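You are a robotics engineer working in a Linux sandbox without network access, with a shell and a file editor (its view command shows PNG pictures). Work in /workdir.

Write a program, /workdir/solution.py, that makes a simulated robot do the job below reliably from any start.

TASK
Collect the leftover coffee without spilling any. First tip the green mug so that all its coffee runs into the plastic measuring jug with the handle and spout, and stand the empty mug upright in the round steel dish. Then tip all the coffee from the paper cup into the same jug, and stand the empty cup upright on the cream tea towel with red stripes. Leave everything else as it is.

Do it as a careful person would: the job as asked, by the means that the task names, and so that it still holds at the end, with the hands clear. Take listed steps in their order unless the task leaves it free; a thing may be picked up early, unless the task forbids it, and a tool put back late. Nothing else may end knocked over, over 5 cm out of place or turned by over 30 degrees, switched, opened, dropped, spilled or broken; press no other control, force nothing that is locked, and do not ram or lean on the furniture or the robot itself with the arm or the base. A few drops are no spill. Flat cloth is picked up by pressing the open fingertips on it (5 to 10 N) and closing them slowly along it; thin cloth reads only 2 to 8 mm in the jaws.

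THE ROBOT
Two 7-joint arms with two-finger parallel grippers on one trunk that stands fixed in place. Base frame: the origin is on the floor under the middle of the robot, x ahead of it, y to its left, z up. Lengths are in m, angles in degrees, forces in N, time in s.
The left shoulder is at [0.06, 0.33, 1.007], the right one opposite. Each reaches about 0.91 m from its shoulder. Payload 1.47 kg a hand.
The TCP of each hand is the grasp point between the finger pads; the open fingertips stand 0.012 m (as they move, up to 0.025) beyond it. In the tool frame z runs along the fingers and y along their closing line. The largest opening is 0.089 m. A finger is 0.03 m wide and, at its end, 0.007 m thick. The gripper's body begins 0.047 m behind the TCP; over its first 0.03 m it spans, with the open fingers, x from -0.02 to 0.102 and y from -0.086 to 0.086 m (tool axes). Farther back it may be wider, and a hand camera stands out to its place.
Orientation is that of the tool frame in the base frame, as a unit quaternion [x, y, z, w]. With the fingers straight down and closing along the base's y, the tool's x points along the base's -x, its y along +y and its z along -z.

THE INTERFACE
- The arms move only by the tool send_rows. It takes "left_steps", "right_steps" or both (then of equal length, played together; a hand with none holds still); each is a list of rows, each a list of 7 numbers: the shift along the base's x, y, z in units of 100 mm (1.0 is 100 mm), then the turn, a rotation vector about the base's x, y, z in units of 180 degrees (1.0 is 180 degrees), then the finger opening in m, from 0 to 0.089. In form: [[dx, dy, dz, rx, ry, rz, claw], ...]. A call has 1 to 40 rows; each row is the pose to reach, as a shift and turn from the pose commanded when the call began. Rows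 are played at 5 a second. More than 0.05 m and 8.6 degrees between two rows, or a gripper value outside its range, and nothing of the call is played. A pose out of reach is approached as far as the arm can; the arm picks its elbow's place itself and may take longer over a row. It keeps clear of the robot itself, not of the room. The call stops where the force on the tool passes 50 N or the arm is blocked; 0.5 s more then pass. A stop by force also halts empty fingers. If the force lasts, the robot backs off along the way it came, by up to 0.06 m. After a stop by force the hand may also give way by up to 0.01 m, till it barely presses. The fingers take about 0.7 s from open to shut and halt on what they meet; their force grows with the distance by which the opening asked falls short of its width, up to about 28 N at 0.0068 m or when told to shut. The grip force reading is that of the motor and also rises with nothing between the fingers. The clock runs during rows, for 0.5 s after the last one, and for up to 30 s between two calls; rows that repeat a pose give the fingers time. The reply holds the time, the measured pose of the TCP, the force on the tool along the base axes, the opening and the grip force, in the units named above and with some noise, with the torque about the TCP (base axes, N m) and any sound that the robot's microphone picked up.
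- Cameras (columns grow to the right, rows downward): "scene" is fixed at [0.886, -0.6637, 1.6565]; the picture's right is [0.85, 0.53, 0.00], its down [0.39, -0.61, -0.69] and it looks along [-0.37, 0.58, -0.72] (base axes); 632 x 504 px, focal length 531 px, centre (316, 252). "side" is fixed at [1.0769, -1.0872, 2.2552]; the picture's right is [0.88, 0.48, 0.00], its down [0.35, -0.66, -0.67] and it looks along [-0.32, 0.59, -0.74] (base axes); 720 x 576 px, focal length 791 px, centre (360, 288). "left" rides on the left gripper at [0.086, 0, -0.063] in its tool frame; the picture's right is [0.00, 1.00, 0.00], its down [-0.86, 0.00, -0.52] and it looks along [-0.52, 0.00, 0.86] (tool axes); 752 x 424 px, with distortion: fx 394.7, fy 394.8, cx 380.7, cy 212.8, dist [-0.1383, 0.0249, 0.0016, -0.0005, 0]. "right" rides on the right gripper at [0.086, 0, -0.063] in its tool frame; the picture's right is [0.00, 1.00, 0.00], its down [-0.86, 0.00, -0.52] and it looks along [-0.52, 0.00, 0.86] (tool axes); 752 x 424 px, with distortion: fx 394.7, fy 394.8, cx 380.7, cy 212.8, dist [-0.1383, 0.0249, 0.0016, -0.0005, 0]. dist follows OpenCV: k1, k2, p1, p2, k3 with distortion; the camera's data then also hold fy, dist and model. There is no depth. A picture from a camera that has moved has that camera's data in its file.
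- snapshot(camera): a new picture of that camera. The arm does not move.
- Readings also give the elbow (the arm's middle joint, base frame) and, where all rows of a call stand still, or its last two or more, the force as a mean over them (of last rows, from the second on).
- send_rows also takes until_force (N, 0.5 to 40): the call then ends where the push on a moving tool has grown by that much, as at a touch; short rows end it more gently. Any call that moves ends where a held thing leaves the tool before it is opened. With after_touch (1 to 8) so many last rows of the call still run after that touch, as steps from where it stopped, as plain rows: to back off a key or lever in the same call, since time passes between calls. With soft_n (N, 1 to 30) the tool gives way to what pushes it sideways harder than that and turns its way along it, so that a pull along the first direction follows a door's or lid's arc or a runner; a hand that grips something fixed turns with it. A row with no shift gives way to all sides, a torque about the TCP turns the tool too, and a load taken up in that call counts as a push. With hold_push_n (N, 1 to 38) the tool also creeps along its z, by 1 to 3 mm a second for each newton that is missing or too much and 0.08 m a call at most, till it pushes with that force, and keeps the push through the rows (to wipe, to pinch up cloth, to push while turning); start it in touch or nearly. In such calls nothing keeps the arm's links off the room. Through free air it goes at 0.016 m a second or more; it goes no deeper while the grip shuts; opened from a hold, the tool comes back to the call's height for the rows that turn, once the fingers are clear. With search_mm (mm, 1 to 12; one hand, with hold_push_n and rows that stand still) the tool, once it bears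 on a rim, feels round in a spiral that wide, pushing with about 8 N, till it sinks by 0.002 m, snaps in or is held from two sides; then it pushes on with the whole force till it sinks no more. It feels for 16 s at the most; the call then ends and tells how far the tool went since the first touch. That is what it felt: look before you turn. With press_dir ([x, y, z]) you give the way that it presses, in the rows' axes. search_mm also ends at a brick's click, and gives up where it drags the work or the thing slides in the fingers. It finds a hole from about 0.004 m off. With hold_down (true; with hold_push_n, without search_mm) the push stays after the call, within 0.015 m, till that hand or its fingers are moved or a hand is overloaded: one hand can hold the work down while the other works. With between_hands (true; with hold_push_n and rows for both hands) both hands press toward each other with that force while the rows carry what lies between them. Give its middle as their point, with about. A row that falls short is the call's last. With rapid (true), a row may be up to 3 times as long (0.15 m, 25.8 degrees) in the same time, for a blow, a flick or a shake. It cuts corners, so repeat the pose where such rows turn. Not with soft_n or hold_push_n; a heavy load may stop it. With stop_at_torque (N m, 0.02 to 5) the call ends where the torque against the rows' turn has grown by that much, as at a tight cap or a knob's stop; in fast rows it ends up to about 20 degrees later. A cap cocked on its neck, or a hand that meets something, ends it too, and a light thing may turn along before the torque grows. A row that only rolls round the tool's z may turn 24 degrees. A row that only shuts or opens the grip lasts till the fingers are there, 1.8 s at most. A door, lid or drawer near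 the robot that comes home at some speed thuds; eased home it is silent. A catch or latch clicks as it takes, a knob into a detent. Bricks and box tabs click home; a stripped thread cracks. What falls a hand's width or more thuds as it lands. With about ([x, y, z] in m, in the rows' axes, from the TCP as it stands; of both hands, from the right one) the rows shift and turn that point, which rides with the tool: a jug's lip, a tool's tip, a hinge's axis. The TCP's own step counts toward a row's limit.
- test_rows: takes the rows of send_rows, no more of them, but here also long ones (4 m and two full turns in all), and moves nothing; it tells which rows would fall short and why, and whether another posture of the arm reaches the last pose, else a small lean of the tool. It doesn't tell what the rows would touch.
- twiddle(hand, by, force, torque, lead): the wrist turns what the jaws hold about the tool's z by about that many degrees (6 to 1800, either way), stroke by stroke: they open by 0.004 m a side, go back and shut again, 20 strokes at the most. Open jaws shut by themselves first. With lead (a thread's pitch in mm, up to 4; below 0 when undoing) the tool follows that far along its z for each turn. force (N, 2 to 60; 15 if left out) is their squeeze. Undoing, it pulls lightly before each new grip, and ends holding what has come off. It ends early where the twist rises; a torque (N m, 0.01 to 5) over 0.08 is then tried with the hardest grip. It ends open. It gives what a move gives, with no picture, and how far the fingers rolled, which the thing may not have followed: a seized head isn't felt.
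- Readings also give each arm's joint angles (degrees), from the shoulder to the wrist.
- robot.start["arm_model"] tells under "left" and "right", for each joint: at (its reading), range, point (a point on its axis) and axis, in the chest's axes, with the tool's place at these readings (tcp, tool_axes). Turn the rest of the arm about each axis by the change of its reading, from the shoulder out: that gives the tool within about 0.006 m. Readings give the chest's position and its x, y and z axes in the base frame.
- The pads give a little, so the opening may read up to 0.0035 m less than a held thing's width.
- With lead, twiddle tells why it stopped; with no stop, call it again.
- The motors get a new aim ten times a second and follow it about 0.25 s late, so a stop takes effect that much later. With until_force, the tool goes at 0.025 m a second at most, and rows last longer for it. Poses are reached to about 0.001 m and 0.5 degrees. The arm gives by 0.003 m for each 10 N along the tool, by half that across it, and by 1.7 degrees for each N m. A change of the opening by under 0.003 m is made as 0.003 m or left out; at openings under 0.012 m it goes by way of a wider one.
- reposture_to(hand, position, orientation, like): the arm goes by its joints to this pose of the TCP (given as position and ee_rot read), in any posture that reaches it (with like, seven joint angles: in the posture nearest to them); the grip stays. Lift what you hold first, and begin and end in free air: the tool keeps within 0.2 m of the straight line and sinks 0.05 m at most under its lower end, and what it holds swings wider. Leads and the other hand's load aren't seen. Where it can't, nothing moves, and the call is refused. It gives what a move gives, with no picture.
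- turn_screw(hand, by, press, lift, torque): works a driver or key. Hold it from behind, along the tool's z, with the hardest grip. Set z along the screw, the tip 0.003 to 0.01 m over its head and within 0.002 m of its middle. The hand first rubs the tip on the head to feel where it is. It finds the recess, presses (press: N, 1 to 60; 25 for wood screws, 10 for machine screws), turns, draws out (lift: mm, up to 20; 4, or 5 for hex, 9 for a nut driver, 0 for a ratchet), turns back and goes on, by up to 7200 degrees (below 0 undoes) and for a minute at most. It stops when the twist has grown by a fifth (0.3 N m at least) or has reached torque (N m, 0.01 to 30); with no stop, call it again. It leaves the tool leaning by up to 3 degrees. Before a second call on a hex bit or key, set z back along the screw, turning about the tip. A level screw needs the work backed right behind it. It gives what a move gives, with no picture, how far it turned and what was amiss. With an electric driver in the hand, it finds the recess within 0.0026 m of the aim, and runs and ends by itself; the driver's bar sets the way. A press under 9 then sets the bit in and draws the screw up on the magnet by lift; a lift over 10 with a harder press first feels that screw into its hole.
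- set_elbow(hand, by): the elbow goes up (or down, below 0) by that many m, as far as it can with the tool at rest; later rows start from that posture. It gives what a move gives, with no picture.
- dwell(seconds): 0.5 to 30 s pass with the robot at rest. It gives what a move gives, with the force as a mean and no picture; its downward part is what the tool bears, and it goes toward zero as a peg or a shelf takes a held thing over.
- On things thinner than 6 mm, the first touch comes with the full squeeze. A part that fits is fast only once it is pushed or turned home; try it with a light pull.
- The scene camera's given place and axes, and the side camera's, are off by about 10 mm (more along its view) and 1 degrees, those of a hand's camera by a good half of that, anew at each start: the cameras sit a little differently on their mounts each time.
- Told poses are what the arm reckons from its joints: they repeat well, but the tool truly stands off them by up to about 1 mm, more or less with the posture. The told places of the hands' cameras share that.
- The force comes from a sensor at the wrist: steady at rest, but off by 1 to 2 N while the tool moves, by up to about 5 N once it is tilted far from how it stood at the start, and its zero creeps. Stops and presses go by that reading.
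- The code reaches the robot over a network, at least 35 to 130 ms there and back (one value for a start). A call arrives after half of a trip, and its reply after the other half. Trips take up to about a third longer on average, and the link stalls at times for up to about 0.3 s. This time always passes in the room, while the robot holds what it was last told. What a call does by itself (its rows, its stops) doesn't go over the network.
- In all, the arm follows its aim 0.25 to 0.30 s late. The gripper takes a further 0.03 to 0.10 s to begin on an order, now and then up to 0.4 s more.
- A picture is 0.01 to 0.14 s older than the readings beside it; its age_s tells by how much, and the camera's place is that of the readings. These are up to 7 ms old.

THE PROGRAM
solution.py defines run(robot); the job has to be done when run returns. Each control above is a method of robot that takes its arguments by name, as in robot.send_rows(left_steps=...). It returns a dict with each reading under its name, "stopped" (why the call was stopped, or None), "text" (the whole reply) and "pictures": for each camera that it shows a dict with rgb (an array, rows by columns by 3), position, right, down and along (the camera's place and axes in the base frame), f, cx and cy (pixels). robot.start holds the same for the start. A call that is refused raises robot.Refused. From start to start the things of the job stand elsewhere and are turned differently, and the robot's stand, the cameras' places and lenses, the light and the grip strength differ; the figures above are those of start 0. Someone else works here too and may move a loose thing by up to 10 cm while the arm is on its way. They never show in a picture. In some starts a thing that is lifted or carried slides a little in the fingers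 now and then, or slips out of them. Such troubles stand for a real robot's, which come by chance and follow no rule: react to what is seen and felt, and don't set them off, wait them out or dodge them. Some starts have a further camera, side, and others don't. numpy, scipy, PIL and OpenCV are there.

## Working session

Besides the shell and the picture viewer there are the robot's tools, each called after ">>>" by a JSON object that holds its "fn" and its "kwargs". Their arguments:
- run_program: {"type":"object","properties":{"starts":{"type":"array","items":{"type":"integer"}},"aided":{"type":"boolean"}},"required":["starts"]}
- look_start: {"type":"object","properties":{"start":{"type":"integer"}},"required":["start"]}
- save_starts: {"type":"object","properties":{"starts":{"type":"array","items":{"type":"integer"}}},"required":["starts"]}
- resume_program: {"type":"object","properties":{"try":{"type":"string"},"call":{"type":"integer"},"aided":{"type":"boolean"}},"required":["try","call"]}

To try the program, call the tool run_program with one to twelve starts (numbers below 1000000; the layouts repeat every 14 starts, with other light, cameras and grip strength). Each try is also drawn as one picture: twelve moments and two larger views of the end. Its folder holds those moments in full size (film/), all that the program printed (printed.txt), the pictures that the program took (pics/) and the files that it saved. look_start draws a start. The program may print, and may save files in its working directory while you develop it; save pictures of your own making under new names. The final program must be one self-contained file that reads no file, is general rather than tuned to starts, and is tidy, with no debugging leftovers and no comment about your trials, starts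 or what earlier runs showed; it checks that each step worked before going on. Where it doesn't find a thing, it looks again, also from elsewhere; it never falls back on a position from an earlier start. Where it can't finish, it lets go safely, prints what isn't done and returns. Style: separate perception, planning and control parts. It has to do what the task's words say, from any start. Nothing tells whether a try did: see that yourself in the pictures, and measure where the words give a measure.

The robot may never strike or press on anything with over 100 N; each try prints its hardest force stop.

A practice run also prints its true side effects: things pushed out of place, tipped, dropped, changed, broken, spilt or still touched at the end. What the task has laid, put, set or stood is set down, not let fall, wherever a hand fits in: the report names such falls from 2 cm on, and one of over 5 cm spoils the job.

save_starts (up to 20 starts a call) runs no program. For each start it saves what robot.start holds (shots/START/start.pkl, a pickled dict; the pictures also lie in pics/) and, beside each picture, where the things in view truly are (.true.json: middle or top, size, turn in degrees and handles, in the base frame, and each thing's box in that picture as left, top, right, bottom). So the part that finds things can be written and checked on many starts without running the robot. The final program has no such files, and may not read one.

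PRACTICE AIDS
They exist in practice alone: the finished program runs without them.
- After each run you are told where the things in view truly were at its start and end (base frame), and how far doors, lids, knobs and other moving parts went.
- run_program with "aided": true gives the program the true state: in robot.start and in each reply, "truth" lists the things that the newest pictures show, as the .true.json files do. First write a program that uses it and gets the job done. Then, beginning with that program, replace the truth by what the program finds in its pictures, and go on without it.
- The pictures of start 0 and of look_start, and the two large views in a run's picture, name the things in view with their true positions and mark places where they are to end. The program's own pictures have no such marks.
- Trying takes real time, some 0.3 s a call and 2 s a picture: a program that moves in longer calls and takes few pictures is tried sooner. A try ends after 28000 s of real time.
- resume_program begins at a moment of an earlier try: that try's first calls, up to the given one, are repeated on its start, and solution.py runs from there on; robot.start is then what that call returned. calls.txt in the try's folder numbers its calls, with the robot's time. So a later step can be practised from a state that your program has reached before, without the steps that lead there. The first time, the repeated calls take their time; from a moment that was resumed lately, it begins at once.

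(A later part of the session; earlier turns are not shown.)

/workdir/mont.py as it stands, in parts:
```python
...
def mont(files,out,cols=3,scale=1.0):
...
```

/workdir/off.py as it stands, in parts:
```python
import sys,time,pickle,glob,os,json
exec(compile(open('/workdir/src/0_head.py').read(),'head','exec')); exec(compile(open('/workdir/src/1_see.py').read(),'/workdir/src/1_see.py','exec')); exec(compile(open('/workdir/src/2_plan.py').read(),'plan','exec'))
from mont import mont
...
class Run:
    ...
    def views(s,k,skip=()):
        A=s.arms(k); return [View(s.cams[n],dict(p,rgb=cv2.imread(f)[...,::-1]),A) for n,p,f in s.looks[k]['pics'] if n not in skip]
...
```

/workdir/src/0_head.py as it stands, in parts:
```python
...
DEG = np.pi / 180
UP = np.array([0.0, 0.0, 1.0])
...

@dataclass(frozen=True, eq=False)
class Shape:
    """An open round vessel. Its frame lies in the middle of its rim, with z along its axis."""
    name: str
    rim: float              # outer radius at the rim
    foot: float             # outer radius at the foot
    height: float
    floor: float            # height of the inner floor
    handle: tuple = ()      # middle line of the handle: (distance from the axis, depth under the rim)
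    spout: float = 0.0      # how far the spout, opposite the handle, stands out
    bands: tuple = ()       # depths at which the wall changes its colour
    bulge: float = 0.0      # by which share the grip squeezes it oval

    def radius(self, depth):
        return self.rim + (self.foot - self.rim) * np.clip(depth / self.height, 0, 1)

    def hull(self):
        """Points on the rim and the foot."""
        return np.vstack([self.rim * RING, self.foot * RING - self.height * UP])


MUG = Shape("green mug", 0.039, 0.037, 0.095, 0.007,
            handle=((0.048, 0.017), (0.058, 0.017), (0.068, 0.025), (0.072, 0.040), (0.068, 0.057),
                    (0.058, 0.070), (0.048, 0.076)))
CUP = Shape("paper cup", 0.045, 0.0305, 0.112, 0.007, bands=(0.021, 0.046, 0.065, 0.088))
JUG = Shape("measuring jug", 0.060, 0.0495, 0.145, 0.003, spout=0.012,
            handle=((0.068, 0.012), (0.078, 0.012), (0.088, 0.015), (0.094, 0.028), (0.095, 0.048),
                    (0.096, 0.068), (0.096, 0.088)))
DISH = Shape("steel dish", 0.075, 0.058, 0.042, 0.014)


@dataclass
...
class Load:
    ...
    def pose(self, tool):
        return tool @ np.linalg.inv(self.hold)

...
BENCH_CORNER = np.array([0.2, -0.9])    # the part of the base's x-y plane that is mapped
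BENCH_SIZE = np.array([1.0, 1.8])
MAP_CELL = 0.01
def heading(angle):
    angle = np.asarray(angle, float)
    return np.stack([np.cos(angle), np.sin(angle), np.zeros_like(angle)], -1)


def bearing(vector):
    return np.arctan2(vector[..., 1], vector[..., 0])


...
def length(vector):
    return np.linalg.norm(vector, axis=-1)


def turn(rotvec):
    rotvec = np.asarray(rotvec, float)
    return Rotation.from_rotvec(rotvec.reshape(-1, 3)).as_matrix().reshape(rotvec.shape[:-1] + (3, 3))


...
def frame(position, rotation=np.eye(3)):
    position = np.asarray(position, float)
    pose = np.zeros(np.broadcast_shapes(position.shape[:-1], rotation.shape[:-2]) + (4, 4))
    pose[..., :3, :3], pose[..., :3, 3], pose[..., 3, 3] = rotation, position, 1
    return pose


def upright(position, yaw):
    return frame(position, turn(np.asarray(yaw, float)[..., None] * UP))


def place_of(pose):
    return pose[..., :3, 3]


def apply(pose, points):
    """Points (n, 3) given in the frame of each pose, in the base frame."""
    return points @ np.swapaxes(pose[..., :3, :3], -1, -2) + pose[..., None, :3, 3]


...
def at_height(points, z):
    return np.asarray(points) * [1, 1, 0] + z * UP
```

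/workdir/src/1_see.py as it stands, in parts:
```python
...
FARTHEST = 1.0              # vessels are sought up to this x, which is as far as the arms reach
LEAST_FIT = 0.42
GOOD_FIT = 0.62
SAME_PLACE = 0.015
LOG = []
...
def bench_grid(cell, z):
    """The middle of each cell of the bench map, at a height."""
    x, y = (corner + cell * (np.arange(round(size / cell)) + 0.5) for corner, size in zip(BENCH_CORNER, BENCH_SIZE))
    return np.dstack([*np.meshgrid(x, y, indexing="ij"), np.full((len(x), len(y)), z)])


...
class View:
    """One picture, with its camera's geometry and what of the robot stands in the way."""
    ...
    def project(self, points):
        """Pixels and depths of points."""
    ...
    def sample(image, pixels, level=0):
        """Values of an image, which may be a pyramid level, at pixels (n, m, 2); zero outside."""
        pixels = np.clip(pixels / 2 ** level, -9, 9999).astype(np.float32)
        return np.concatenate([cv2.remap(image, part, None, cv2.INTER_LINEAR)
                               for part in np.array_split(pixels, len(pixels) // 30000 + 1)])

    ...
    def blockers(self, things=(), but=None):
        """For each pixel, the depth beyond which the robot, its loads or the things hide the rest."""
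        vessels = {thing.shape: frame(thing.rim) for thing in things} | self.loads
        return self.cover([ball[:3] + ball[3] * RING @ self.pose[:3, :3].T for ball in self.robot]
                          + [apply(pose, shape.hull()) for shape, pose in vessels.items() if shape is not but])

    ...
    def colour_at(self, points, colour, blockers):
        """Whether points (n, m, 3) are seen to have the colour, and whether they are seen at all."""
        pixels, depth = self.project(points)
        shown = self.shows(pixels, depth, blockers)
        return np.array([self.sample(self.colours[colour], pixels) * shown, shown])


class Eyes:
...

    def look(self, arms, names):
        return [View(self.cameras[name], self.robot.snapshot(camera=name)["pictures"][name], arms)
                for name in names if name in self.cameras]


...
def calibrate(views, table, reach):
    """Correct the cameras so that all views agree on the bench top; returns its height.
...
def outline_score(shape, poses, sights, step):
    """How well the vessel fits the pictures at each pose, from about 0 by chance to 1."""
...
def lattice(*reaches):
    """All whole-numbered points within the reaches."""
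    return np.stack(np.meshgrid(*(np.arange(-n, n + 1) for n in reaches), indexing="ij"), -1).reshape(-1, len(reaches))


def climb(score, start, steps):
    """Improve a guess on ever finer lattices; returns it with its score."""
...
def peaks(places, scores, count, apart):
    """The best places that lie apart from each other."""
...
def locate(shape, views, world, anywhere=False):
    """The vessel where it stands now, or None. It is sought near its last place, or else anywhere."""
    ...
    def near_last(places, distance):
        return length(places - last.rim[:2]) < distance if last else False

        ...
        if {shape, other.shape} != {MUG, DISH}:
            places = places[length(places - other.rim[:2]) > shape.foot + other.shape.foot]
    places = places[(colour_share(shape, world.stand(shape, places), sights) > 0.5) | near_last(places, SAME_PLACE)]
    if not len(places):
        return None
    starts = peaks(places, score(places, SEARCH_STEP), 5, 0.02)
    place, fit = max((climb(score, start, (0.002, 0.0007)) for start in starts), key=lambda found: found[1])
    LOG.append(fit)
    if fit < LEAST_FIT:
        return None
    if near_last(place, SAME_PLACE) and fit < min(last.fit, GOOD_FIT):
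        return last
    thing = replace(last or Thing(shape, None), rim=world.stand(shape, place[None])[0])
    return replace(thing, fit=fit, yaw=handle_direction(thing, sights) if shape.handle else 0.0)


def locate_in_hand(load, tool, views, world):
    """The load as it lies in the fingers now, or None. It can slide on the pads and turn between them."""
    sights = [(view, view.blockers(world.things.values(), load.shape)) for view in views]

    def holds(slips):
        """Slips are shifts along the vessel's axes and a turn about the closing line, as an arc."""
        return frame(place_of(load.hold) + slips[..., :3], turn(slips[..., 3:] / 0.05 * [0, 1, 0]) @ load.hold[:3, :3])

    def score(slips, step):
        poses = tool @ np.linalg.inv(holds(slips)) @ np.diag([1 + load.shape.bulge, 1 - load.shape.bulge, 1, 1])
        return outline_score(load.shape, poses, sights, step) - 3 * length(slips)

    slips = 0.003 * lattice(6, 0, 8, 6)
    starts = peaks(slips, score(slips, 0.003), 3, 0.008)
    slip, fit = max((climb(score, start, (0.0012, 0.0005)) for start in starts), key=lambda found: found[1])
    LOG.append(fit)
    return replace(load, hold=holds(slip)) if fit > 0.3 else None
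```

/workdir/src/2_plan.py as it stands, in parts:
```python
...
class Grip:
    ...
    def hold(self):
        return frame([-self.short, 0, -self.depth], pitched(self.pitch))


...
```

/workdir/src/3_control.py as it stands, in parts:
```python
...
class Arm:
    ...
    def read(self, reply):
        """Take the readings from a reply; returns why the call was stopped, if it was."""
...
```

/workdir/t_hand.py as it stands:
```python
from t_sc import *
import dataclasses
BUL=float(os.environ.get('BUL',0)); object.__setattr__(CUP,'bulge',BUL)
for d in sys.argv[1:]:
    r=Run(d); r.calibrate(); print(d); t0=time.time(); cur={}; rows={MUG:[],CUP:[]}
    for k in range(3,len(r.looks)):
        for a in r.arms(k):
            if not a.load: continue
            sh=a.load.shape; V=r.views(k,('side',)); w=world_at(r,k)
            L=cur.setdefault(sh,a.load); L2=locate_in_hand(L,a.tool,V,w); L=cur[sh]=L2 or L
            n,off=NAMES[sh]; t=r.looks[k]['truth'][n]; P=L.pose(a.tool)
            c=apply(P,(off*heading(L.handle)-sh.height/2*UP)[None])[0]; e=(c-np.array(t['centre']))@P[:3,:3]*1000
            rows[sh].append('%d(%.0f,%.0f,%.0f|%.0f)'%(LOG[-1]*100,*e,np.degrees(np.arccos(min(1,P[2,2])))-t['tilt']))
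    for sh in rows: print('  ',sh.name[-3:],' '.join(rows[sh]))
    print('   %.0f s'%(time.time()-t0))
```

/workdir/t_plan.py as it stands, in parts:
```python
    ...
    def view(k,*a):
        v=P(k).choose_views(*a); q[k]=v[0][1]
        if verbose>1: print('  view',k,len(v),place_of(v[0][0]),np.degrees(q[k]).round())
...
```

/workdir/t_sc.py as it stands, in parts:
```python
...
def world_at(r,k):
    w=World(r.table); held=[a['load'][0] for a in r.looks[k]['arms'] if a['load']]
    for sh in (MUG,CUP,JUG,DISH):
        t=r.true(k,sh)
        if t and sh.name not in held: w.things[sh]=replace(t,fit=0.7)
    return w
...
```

View /workdir/v/a.png

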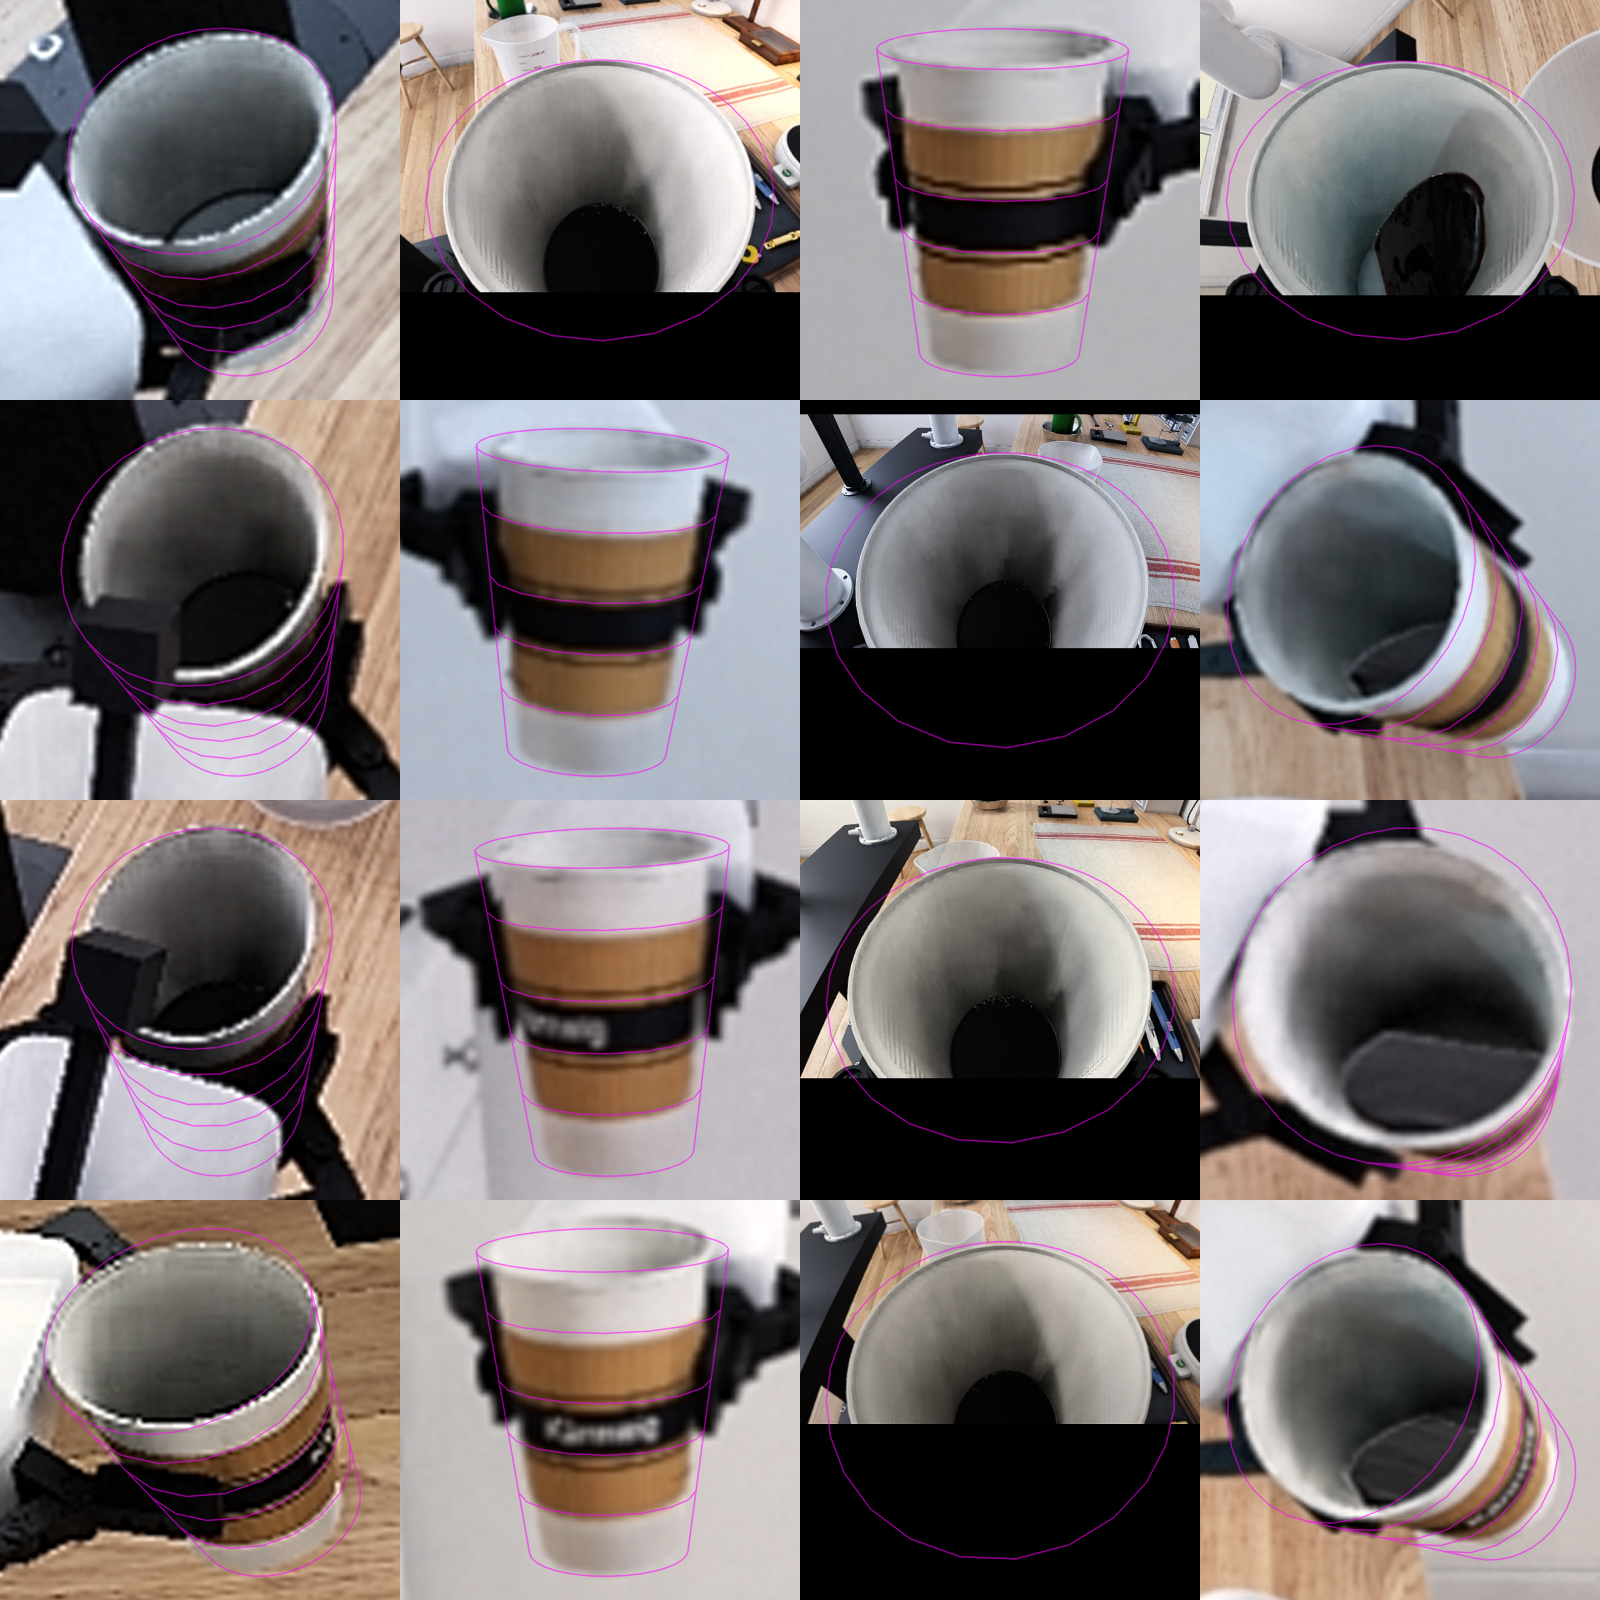

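```bash
cd /workdir; python3 - <<'E'
s=open('src/1_see.py').read()
a=s.index('def locate_in_hand'); s=s[:a]
s+='''def locate_in_hand(load, tool, width, views, world):
    """The load as it lies in the fingers now, or None. It can slide on the pads and turn between them."""
    sights = [(view, view.blockers(world.things.values(), load.shape)) for view in views]

    def holds(slips):
        """Slips are shifts along the vessel's axes and a turn about the closing line, as an arc."""
        return frame(place_of(load.hold) + slips[..., :3], turn(slips[..., 3:] / 0.05 * [0, 1, 0]) @ load.hold[:3, :3])

    def score(slips, step):
        poses = tool @ np.linalg.inv(holds(slips))
        unsqueezed = 2 * load.shape.radius(-load.hold[2, 3] - slips[:, 2] - PADTOP)
        poses[:, :3, 1] *= np.minimum(width / unsqueezed, 1)[:, None]
        return outline_score(load.shape, poses, sights, step) - 3 * length(slips)

    slips = 0.003 * lattice(6, 0, 8, 6)
    starts = peaks(slips, score(slips, 0.003), 3, 0.008)
    slip, fit = max((climb(score, start, (0.0012, 0.0005)) for start in starts), key=lambda found: found[1])
    LOG.append(fit)
    return replace(load, hold=holds(slip)) if fit > 0.3 else None
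'''
open('src/1_see.py','w').write(s)
h=open('src/0_head.py').read()
h=h.replace('''    bulge: float = 0.0      # by which share the grip squeezes it oval
''','')
open('src/0_head.py','w').write(h)
t=open('t_hand.py').read().replace("BUL=float(os.environ.get('BUL',0)); object.__setattr__(CUP,'bulge',BUL)","import off; off.PADTOP=float(os.environ.get('BUL',0))").replace('L,a.tool,V','L,a.tool,a.width,V').replace('n,off=','n,of=').replace('(off*','(of*'); open('t_hand.py','w').write(t)
E
for b in 0.0 0.008 0.016; do echo BUL $b; (BUL=$b python3 t_hand.py runs/005_start0 runs/006_start{1,2,4} > /tmp/a.txt &  BUL=$b python3 t_hand.py runs/006_start{5,6,7} > /tmp/b.txt; wait); cat /tmp/a.txt /tmp/b.txt | grep cup; done
```

```text
BUL 0.0
   cup 63(0,1,-0|1) 59(-0,-0,-0|0) 63(-1,0,1|-0) 60(-2,-0,-2|0) 64(-1,-1,-3|-0) 60(-0,0,0|1) 60(-0,0,0|1) 53(-1,-1,-0|1) 53(-2,-2,-1|1)
   cup 64(-1,-0,-2|1) 55(1,-1,-1|-1) 55(0,-1,-2|-0) 53(0,0,-1|-0) 51(-1,-1,-1|0) 56(-0,-0,-1|1) 59(0,0,-1|0) 52(1,1,-2|1) 49(1,-0,-2|2)
   cup 48(4,-1,-3|3) 48(3,0,-3|-0) 51(-0,-0,-1|-0) 58(-2,1,-1|-1) 50(0,1,-2|0) 48(3,0,-2|0) 49(3,0,-2|0) 47(3,1,-2|-1) 47(-1,-1,-0|-1)
   cup 64(-2,1,-1|-0) 66(-1,1,-1|-1) 62(-1,2,-1|1) 60(-2,2,-2|2) 58(-1,1,-2|2) 59(-3,2,-1|0) 59(-3,2,-1|0) 50(-2,-1,-0|-0) 55(-1,-2,-0|-0)
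   cup 62(0,-0,1|1) 59(1,-1,1|0) 59(1,-1,0|-0) 59(-0,-1,-1|-0) 60(0,-0,-1|0) 57(2,-0,1|1) 56(2,-0,1|1) 55(-1,-0,2|1) 52(1,-0,1|1)
   cup 55(-1,2,0|1) 54(-1,2,-1|2) 60(-1,1,-1|0) 54(-2,-0,-3|0) 64(1,-1,-1|0) 55(1,1,-2|-1) 55(1,1,-2|-0) 49(-0,0,-2|1) 49(-0,0,-2|0)
   cup 56(2,1,-1|0) 55(3,-1,-2|-1) 59(2,-1,-0|-0) 60(1,0,-1|0) 60(2,0,-1|1) 54(3,-0,-1|0) 55(3,-0,-1|1) 55(3,1,-0|0) 53(3,0,-1|1)
BUL 0.008
   cup 66(-1,0,0|1) 64(-1,-0,1|1) 64(-1,-1,1|0) 65(-1,0,-1|-0) 66(-1,-0,-2|0) 63(-1,0,1|1) 64(-1,0,1|1) 58(-1,-1,0|1) 55(-2,-2,-0|1)
   cup 68(-1,-0,-1|0) 63(0,-1,-0|-0) 59(1,-1,-1|-0) 61(1,-1,-1|-1) 56(-1,0,-1|-0) 65(0,-0,-0|0) 65(0,-0,-0|0) 54(-0,0,-1|0) 48(-0,-0,-2|0)
   cup 51(2,-1,-1|2) 52(2,0,-2|0) 58(0,0,-1|-0) 61(-2,0,-1|-0) 52(-1,1,-2|0) 52(2,0,-1|0) 52(1,0,-1|2) 48(-0,0,-0|1) 50(-1,0,-0|-1)
   cup 66(-1,0,0|-0) 67(-2,1,-0|-0) 63(-1,1,-1|1) 59(-1,2,-2|1) 58(-1,1,-2|2) 63(-2,2,0|-0) 64(-2,2,0|-0) 50(-2,0,-0|1) 58(-0,-0,-1|0)
   cup 64(-0,-0,1|0) 61(0,-1,2|1) 63(-0,-1,1|0) 61(0,-0,-0|0) 58(-1,-0,-0|0) 61(1,-0,1|0) 60(1,-0,1|0) 55(-1,-0,2|1) 55(-1,-0,2|0)
   cup 62(-1,0,-0|1) 61(-1,1,-0|2) 66(-1,0,-0|1) 58(-2,-0,-3|-0) 67(1,-1,-1|0) 61(-1,1,-1|1) 61(-1,1,-1|1) 53(-1,-0,-1|1) 54(-0,0,-1|0)
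   cup 59(1,0,-0|0) 57(2,-0,-0|-1) 62(2,-1,1|-0) 63(2,-1,0|-0) 63(2,1,-1|0) 58(2,-0,1|0) 58(2,-0,1|0) 57(1,1,1|1) 54(1,-0,0|0)
BUL 0.016
   cup 66(-2,0,1|1) 60(-2,-0,1|1) 58(-0,1,1|-0) 62(-1,-0,0|0) 65(-1,-1,-2|-0) 57(-1,0,1|2) 58(-1,-0,2|1) 56(-1,-1,0|0) 54(-2,-2,0|0)
   cup 69(-1,-1,-0|0) 65(1,-1,-0|-0) 60(-1,-1,-0|-0) 64(-1,-0,-0|-0) 59(-2,-0,-0|0) 65(0,-0,0|1) 67(0,-0,0|1) 52(-1,-1,-0|-0) 47(-1,0,-1|0)
   cup 55(1,-1,-0|3) 55(1,-0,-1|1) 62(1,-0,-0|-0) 65(-1,0,-0|-1) 53(-0,2,-2|0) 55(1,0,-0|2) 56(1,0,-0|2) 50(-0,1,0|1) 53(-1,1,-0|-1)
   cup 65(-2,-1,1|0) 64(-2,-0,-0|-1) 64(-1,1,0|2) 56(-3,1,-2|2) 54(-1,1,-2|2) 63(-2,3,0|-1) 64(-2,3,0|-1) 50(-2,1,0|1) 56(-1,-0,-0|0)
   cup 63(-1,-0,3|2) 58(-0,-2,2|1) 62(-0,-1,1|0) 64(1,-0,1|-0) 54(0,1,-0|0) 57(1,-1,2|1) 57(0,-1,2|1) 50(-2,-1,3|1) 54(-0,-1,2|1)
   cup 66(-2,0,0|1) 64(-2,1,0|1) 66(-1,0,-0|0) 62(-1,-1,-1|0) 67(0,0,-1|0) 63(-1,1,-0|-1) 62(-1,1,-0|-1) 54(-2,0,-0|1) 58(-1,0,-0|0)
   cup 59(0,0,0|1) 58(1,-1,-0|-0) 62(1,-1,1|-0) 62(-0,-0,1|-0) 64(1,1,-0|0) 58(1,-1,1|0) 59(1,-1,1|0) 56(1,1,2|0) 51(2,1,1|0)
```

```bash
cd /workdir; python3 - <<'E'
s=open('src/1_see.py').read()
s=s.replace('PADTOP','0.01')
s+='''

# ---- the towel and the rest of the bench

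def locate_towel(views, world):
    """The towel, by its two bands of red stripes, or None."""
    grid = bench_grid(MAP_CELL / 4, world.table)
    red, seen = sum(view.colour_at(grid, "red", view.blockers(world.things.values())) for view in views)
    evidence = cv2.GaussianBlur(((red - 0.2 * seen) / (seen + 0.1)).astype(np.float32), (0, 0), 3)
    bands = TOWEL_HALF * [(along, across, 0) for along in np.linspace(-1, 1, 22) for across in (-1, 1)]

    def score(guesses, _=None):
        """Guesses are x, y and the direction of the stripes, as an arc."""
        points = apply(upright(guesses * [1, 1, 0], guesses[:, 2] / 0.2), bands)
        redness = View.sample(evidence, (points[..., :2] - BENCH_CORNER)[..., ::-1] / (MAP_CELL / 4) - 0.5)
        return redness[:, 0::2].mean(1) / 2 + redness[:, 1::2].mean(1) / 2 + np.minimum(redness[:, 0::2].mean(1), redness[:, 1::2].mean(1))

    guesses = [0.75, 0, 0] + 0.02 * lattice(18, 30, 16)
    best, fit = climb(score, guesses[score(guesses).argmax()], (0.01, 0.005, 0.002))
    LOG.append(fit)
    return Towel(upright(at_height(best, world.table + 0.002), best[2] / 0.2)) if fit > 0.3 else None


def map_clutter(views, world):
    """For each cell of the bench, the height above which the cameras see past to bare wood or the towel."""
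    ground = bench_grid(MAP_CELL, world.table)
    levels = np.arange(0, 0.3, 0.015)
    votes = np.zeros((len(levels), *ground.shape[:2]))
    for view in views:
        eye, blockers = place_of(view.pose), view.blockers(world.things.values())
        for level, count in zip(levels, votes):
            behind = eye + (ground + level * UP - eye) * (eye[2] - world.table) / (eye[2] - world.table - level)
            wood, shown = view.colour_at(behind, "wood", blockers)
            count += np.maximum(wood, shown * (world.towel.inset(behind) > 0)) * (level < eye[2] - world.table - 0.05)
    free = votes > 1.5
    heights = np.where(free.any(0), levels[free.argmax(0)], levels[-1]).astype(np.float32)
    return heights
'''
s=s.replace('LEAST_FIT = 0.42\n','LEAST_FIT = 0.42\n')
open('src/1_see.py','w').write(s)
h=open('src/0_head.py').read()
a=h.index('@dataclass\nclass Towel'); b=h.index('@dataclass\nclass World')
h=h[:a]+'''@dataclass
class Towel:
    """The part of the tea towel that lies between its stripes, which run along its x."""
    pose: np.ndarray

    def inset(self, points):
        """How far points lie inside its border."""
        return (TOWEL_HALF - np.abs((points - place_of(self.pose)) @ self.pose[:3, :3]))[..., :2].min(-1)


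'''+h[b:]
h=h.replace('''0.042, 0.014)
''','''0.042, 0.014)
TOWEL_HALF = np.array([0.21, 0.22, 0.0])
''')
open('src/0_head.py','w').write(h)
E
cat > t_tow.py <<'E'
from t_sc import *
ims=[]
for d in sys.argv[1:]:
    r=Run(d); r.calibrate(); w=world_at(r,0); c=np.array(r.looks[0]['truth']['striped linen tea towel']['centre']); out=[]; t0=time.time()
    n=len(r.looks)
    for ks in((0,1,2),(0,),(n-4,),(n-3,),(n-2,),(n-1,)):
        V=[v for k in ks for v in r.views(k,('side',))]; t=locate_towel(V,world_at(r,ks[0]))
        out.append('%.2f '%LOG[-1]+('(%.0f,%.0f,%.0f)'%(*(place_of(t.pose)-c)[:2]*1000,bearing(t.pose[:3,0])/DEG) if t else 'X'))
        if len(ks)==3: w.towel=t; t1=time.time(); H=map_clutter(V,w); t1=time.time()-t1
    print(d,' '.join(out),'%.1f %.1f'%(time.time()-t0,t1))
    ims.append(cv2.resize(cv2.applyColorMap(np.clip(H/0.2*255,0,255).astype(np.uint8),cv2.COLORMAP_JET)[::-1,::-1],None,fx=3,fy=3,interpolation=0))
mont(ims,'v/a.png',3)
E
python3 t_tow.py runs/005_start0 runs/006_*
python3 - <<'E'
from off import *
F=[]
for d in ['runs/005_start0']+sorted(glob.glob('runs/006_*')):
    r=Run(d); ks=[k for k,l in enumerate(r.looks) if l['stack'][1:]==['pour','look']]
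    for k,side in((ks[0],'left'),(ks[2],'right')): F+=[p[2] for p in r.looks[k]['pics'] if p[0]==side]
mont(F,'v/b.png',4,0.55)
E
```

```text
runs/005_start0 0.88 (-13,3,1) 0.79 (6,5,1) 0.95 (-18,2,1) 0.74 (6,0,-1) 0.92 (-18,2,1) 0.95 (-15,3,1) 3.0 0.5
runs/006_start1 0.97 (-7,3,1) 0.85 (-22,2,2) 0.99 (1,7,0) 0.91 (-14,5,0) 0.84 (-15,3,2) 0.95 (-15,5,1) 2.6 0.4
runs/006_start2 0.91 (-11,5,0) 0.90 (-14,5,0) 0.98 (-15,3,1) 0.66 (-8,-0,1) 0.99 (-15,3,1) 0.95 (-15,3,1) 2.7 0.4
runs/006_start4 0.82 (-12,2,0) 0.83 (-7,3,1) 0.76 (8,0,2) 0.72 (1,0,1) 0.65 (-13,2,1) 0.80 (-16,0,2) 2.7 0.4
runs/006_start5 0.96 (-13,3,1) 0.94 (-13,3,1) 1.00 (-12,2,1) 0.68 (3,-0,-1) 0.93 (-9,2,1) 0.99 (-14,2,1) 2.6 0.4
runs/006_start6 0.96 (-13,3,1) 0.90 (-17,5,1) 0.88 (-17,2,2) 0.66 (-57,-0,1) 0.60 (-11,2,1) 0.84 (1,7,0) 2.7 0.4
runs/006_start7 0.92 (-7,7,1) 0.87 (-15,7,1) 0.92 (-17,7,1) 0.53 (-1,3,-1) 0.82 (-7,5,1) 0.89 (-13,5,1) 2.6 0.4
```

View /workdir/v/a.png

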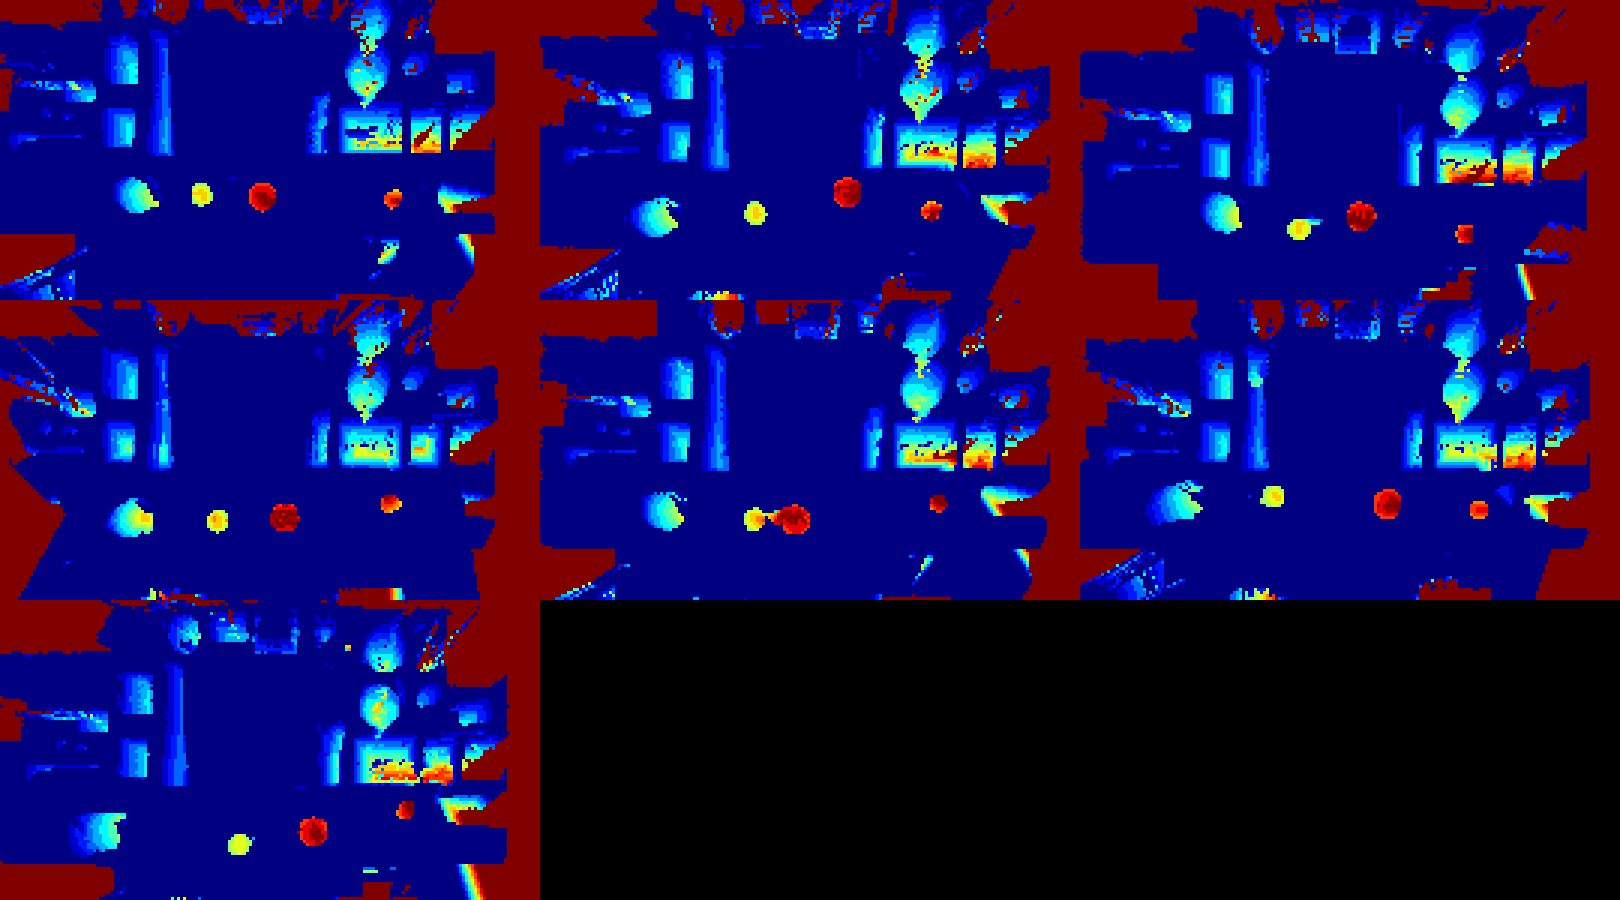

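View /workdir/v/b.png

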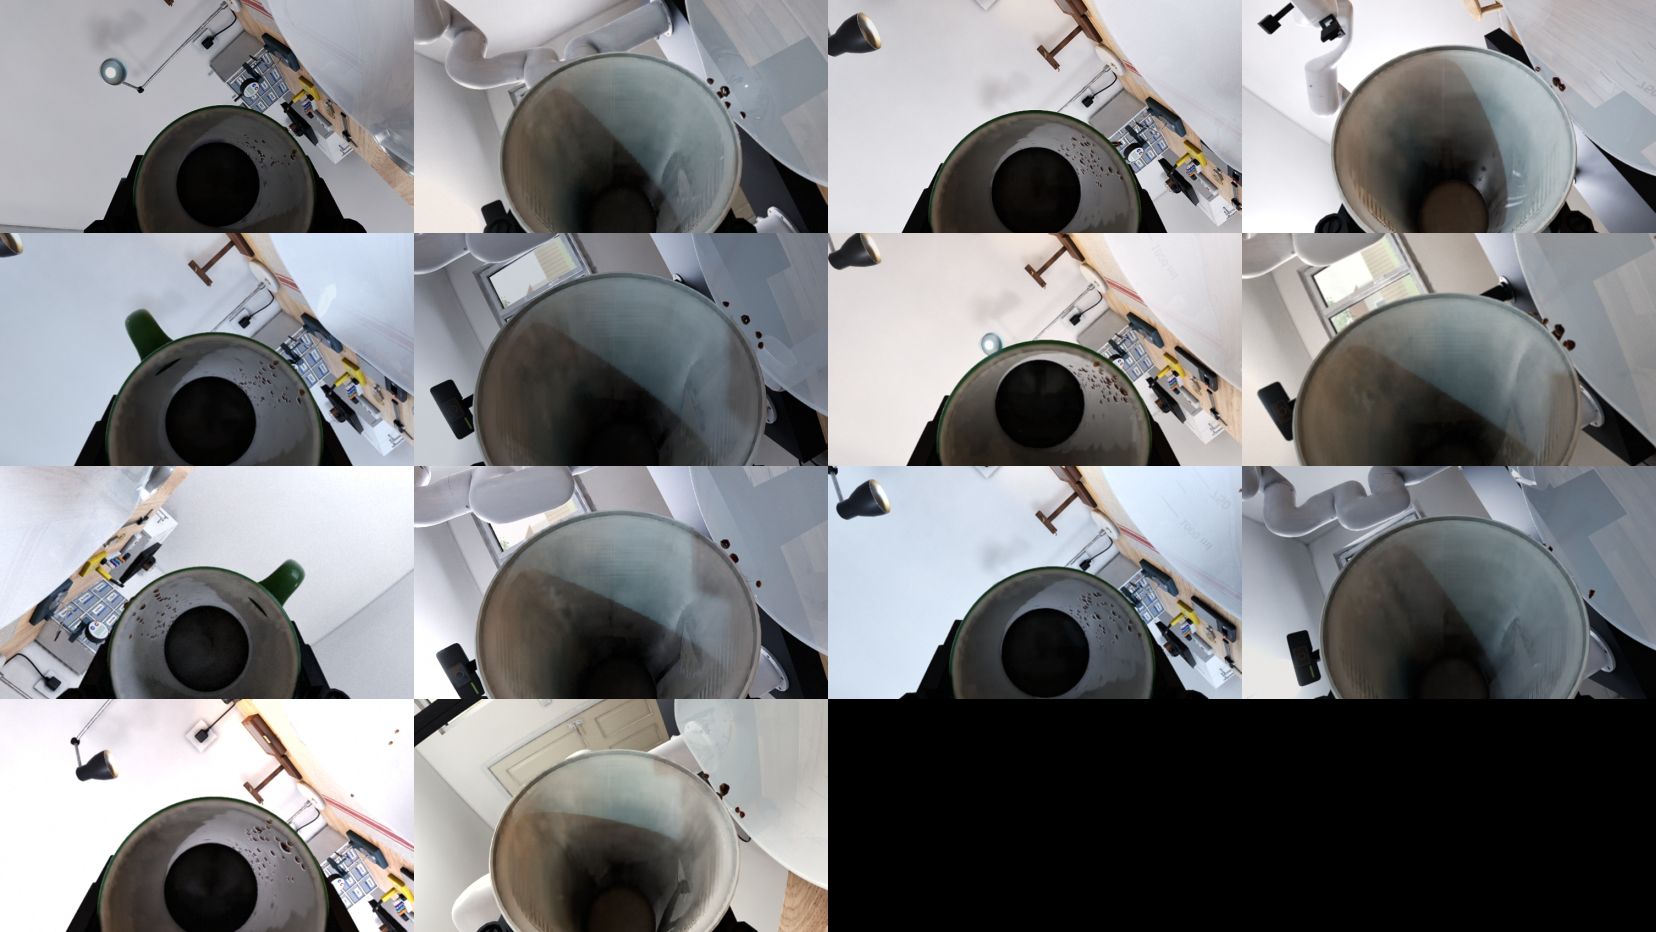

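```bash
cd /workdir; python3 - <<'E'
s=open('src/1_see.py').read()
a=s.index('# ---- the towel and the rest'); s=s[:a]
s+='''def is_running(load, tool, lip, view):
    """Whether the hand's own camera sees coffee on the inner wall at the lip, as a dark streak."""
    depths = np.linspace(0.008, 0.028, 9)[:, None]
    around = lip * np.array([0.0, 1.0])[:, None, None] + np.linspace(-8, 8, 3)[:, None] * DEG
    wall = 0.85 * load.shape.radius(depths) * heading(around) - depths * UP
    clean, wet = np.median(view.sample(view.tints, view.project(apply(load.pose(tool), wall.reshape(2, -1, 3)))[0]), 1)
    LOG.append(wet[2] - clean[2])
    return wet[2] < clean[2] - 0.8


# ---- the towel and the rest of the bench

def locate_towel(views, world):
    """The towel, by its two bands of red stripes, or None."""
    cell = MAP_CELL / 4
    grid = bench_grid(cell, world.table)
    red, seen = sum(view.colour_at(grid, "red", view.blockers(world.things.values())) for view in views)
    evidence = cv2.GaussianBlur(((red - 0.2 * seen) / (seen + 0.1)).astype(np.float32), (0, 0), 3)
    bands = TOWEL_HALF * [(along, across, 0) for across in (-1, 1) for along in np.linspace(-1, 1, 22)]

    def pose(guess):
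        """A guess is x, y and the direction of the stripes, as an arc."""
        return upright(at_height(guess, world.table + TOWEL_THICKNESS), guess[..., 2] / 0.2)

    def score(guesses, _=None):
        cells = (apply(pose(guesses), bands)[..., :2] - BENCH_CORNER) / cell - 0.5
        redness = View.sample(evidence, cells[..., ::-1]).reshape(len(guesses), 2, -1).mean(2)
        return redness.mean(1) + redness.min(1)

    guesses = [*(BENCH_CORNER + BENCH_SIZE / 2), 0] + 0.02 * lattice(20, 35, 16)
    best, fit = climb(score, guesses[score(guesses).argmax()], (0.01, 0.005, 0.002))
    LOG.append(fit)
    return Towel(pose(best)) if fit > 0.45 else None


def map_clutter(views, world):
    """For each cell of the bench, the height above which some camera sees past to bare wood or the towel."""
    ground = bench_grid(MAP_CELL, world.table)
    levels = np.arange(0, 0.2, 0.015)
    free = np.zeros((len(levels), *ground.shape[:2]), bool)
    for view in views:
        eye, blockers = place_of(view.pose), view.blockers(world.things.values())
        for k, level in enumerate(levels):
            behind = eye + (ground + level * UP - eye) / (1 - level / (eye[2] - world.table))
            wood, shown = view.colour_at(behind, "wood", blockers)
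            free[k] |= np.maximum(wood, shown * (world.towel.inset(behind) > -TOWEL_HEM)) > 0.5
    heights = np.where(free.any(0), levels[free.argmax(0)], levels[-1]).astype(np.float32)
    for thing in world.things.values():
        heights[length((ground - thing.rim)[..., :2]) < thing.shape.rim + 0.04] = 0
    return cv2.dilate(cv2.medianBlur(heights, 3), np.ones((5, 5)))


'''
s=s.replace('''    if fit < LEAST_FIT:
        return None
''','''    if fit < (LEAST_FIT if near_last(place, SAME_PLACE) else CLEAR_FIT):
        return None
''')
s=s.replace('LEAST_FIT = 0.42\nGOOD_FIT = 0.62\n','LEAST_FIT = 0.42            # confirms a vessel at its last place\nCLEAR_FIT = 0.50            # finds it at a new place\nGOOD_FIT = 0.62             # is trusted more than any earlier sighting\n')
s=s.replace('''    def look(self, arms, names):
        return [View(self.cameras[name], self.robot.snapshot(camera=name)["pictures"][name], arms)
                for name in names if name in self.cameras]
''','''    def look(self, arms):
        return [View(camera, self.robot.snapshot(camera=name)["pictures"][name], arms)
                for name, camera in self.cameras.items()]
''')
open('src/1_see.py','w').write(s)
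h=open('src/0_head.py').read()
h=h.replace('''TOWEL_HALF = np.array([0.21, 0.22, 0.0])
''','''
TOWEL_HALF = np.array([0.21, 0.22, 0.0])        # half the stripes' length, and half their distance
TOWEL_HEM = 0.02
TOWEL_THICKNESS = 0.002
''')
open('src/0_head.py','w').write(h)
E
python3 t_tow.py runs/005_start0 runs/006_*
cat > t_fp.py <<'E'
from t_sc import *
import off
for d in sys.argv[1:]:
    r=Run(d); r.calibrate(); out=[]
    for k in (0,1,2,3,15,len(r.looks)-1):
        V=r.views(k,('side',)); o=[]
        for sh in (MUG,JUG,CUP,DISH):
            w=world_at(r,k)
            if sh not in w.things: continue
            # hide the true one behind a stand-in of another identity
            t=w.things.pop(sh); fake=replace(sh,name='x',foot=sh.foot*.6); w.things[fake]=replace(t,shape=fake)
            LOG.append(0); t=locate(sh,V,w); o.append('%d'%(LOG[-1]*100)+('(%.2f,%.2f)'%tuple(t.rim[:2]) if t else ''))
        out.append(' '.join(o))
    print(d[-7:],' | '.join(out))
E
(python3 t_fp.py runs/005_start0 runs/006_start{1,2,4} > /tmp/a.txt &  python3 t_fp.py runs/006_start{5,6,7} > /tmp/b.txt; wait); cat /tmp/a.txt /tmp/b.txt
```

```text
runs/005_start0 0.88 (-13,3,1) 0.79 (6,5,1) 0.95 (-18,2,1) 0.74 (6,0,-1) 0.92 (-18,2,1) 0.95 (-15,3,1) 3.3 0.3
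runs/006_start1 0.97 (-7,3,1) 0.85 (-22,2,2) 0.99 (-7,7,0) 0.91 (-14,5,0) 0.84 (-15,3,2) 0.95 (-15,5,1) 3.0 0.3
runs/006_start2 0.91 (-17,3,1) 0.90 (-17,5,0) 0.98 (-17,3,1) 0.66 (-8,-0,1) 0.99 (-17,3,1) 0.95 (-17,3,1) 3.0 0.3
runs/006_start4 0.82 (-12,2,0) 0.83 (-7,3,1) 0.76 (8,0,2) 0.72 (1,0,1) 0.65 (-13,2,1) 0.80 (-16,0,2) 2.9 0.3
runs/006_start5 0.96 (-13,3,1) 0.94 (-13,3,1) 1.00 (-12,2,1) 0.68 (3,-0,-1) 0.93 (-9,2,1) 0.99 (-14,2,1) 3.0 0.3
runs/006_start6 0.96 (-13,3,1) 0.90 (-14,5,1) 0.89 (-7,2,2) 0.65 (-67,2,-1) 0.60 (-11,2,1) 0.84 (1,7,0) 3.5 0.4
runs/006_start7 0.92 (-7,7,1) 0.87 (-15,7,1) 0.92 (-17,7,1) 0.53 (-1,3,-1) 0.81 (-21,3,1) 0.89 (-13,5,1) 3.0 0.3
_start0 0 21 19 43 | 0 28 22 46 | 8 27 21 41 | 14 48 27 47 | 10 46 27 47 | 15 29 22 39
_start1 0 25 23 43 | 0 24 28 51(0.87,-0.38) | 0 36 22 46 | 18 34 28 32 | 20 35 29 33 | 36 22 22 42
_start2 0 31 23 48 | 15 29 27 52(0.84,-0.38) | 14 27 26 46 | 0 49 35 55(0.84,-0.38) | 11 49 36 56(0.84,-0.38) | 10 29 24 47
_start4 0 26 29 43 | 18 25 22 45 | 0 32 21 46 | 0 32 32 36 | 12 33 32 36 | 19 22 22 44
_start5 0 25 19 47 | 0 30 22 48 | 14 28 22 48 | 0 43 29 48 | 43 29 49 | 17 32 24 50(0.90,-0.38)
_start6 9 22 23 49 | 0 39 31 49 | 7 34 24 45 | 6 33 22 39 | 16 30 23 31 | 28 24 24 44
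_start7 0 28 19 42 | 0 34 23 54(0.84,-0.38) | 0 30 24 46 | 12 54(0.82,-0.43) 35 59(0.84,-0.38) | 21 54(0.82,-0.43) 34 59(0.84,-0.38) | 19 40 24 47
```

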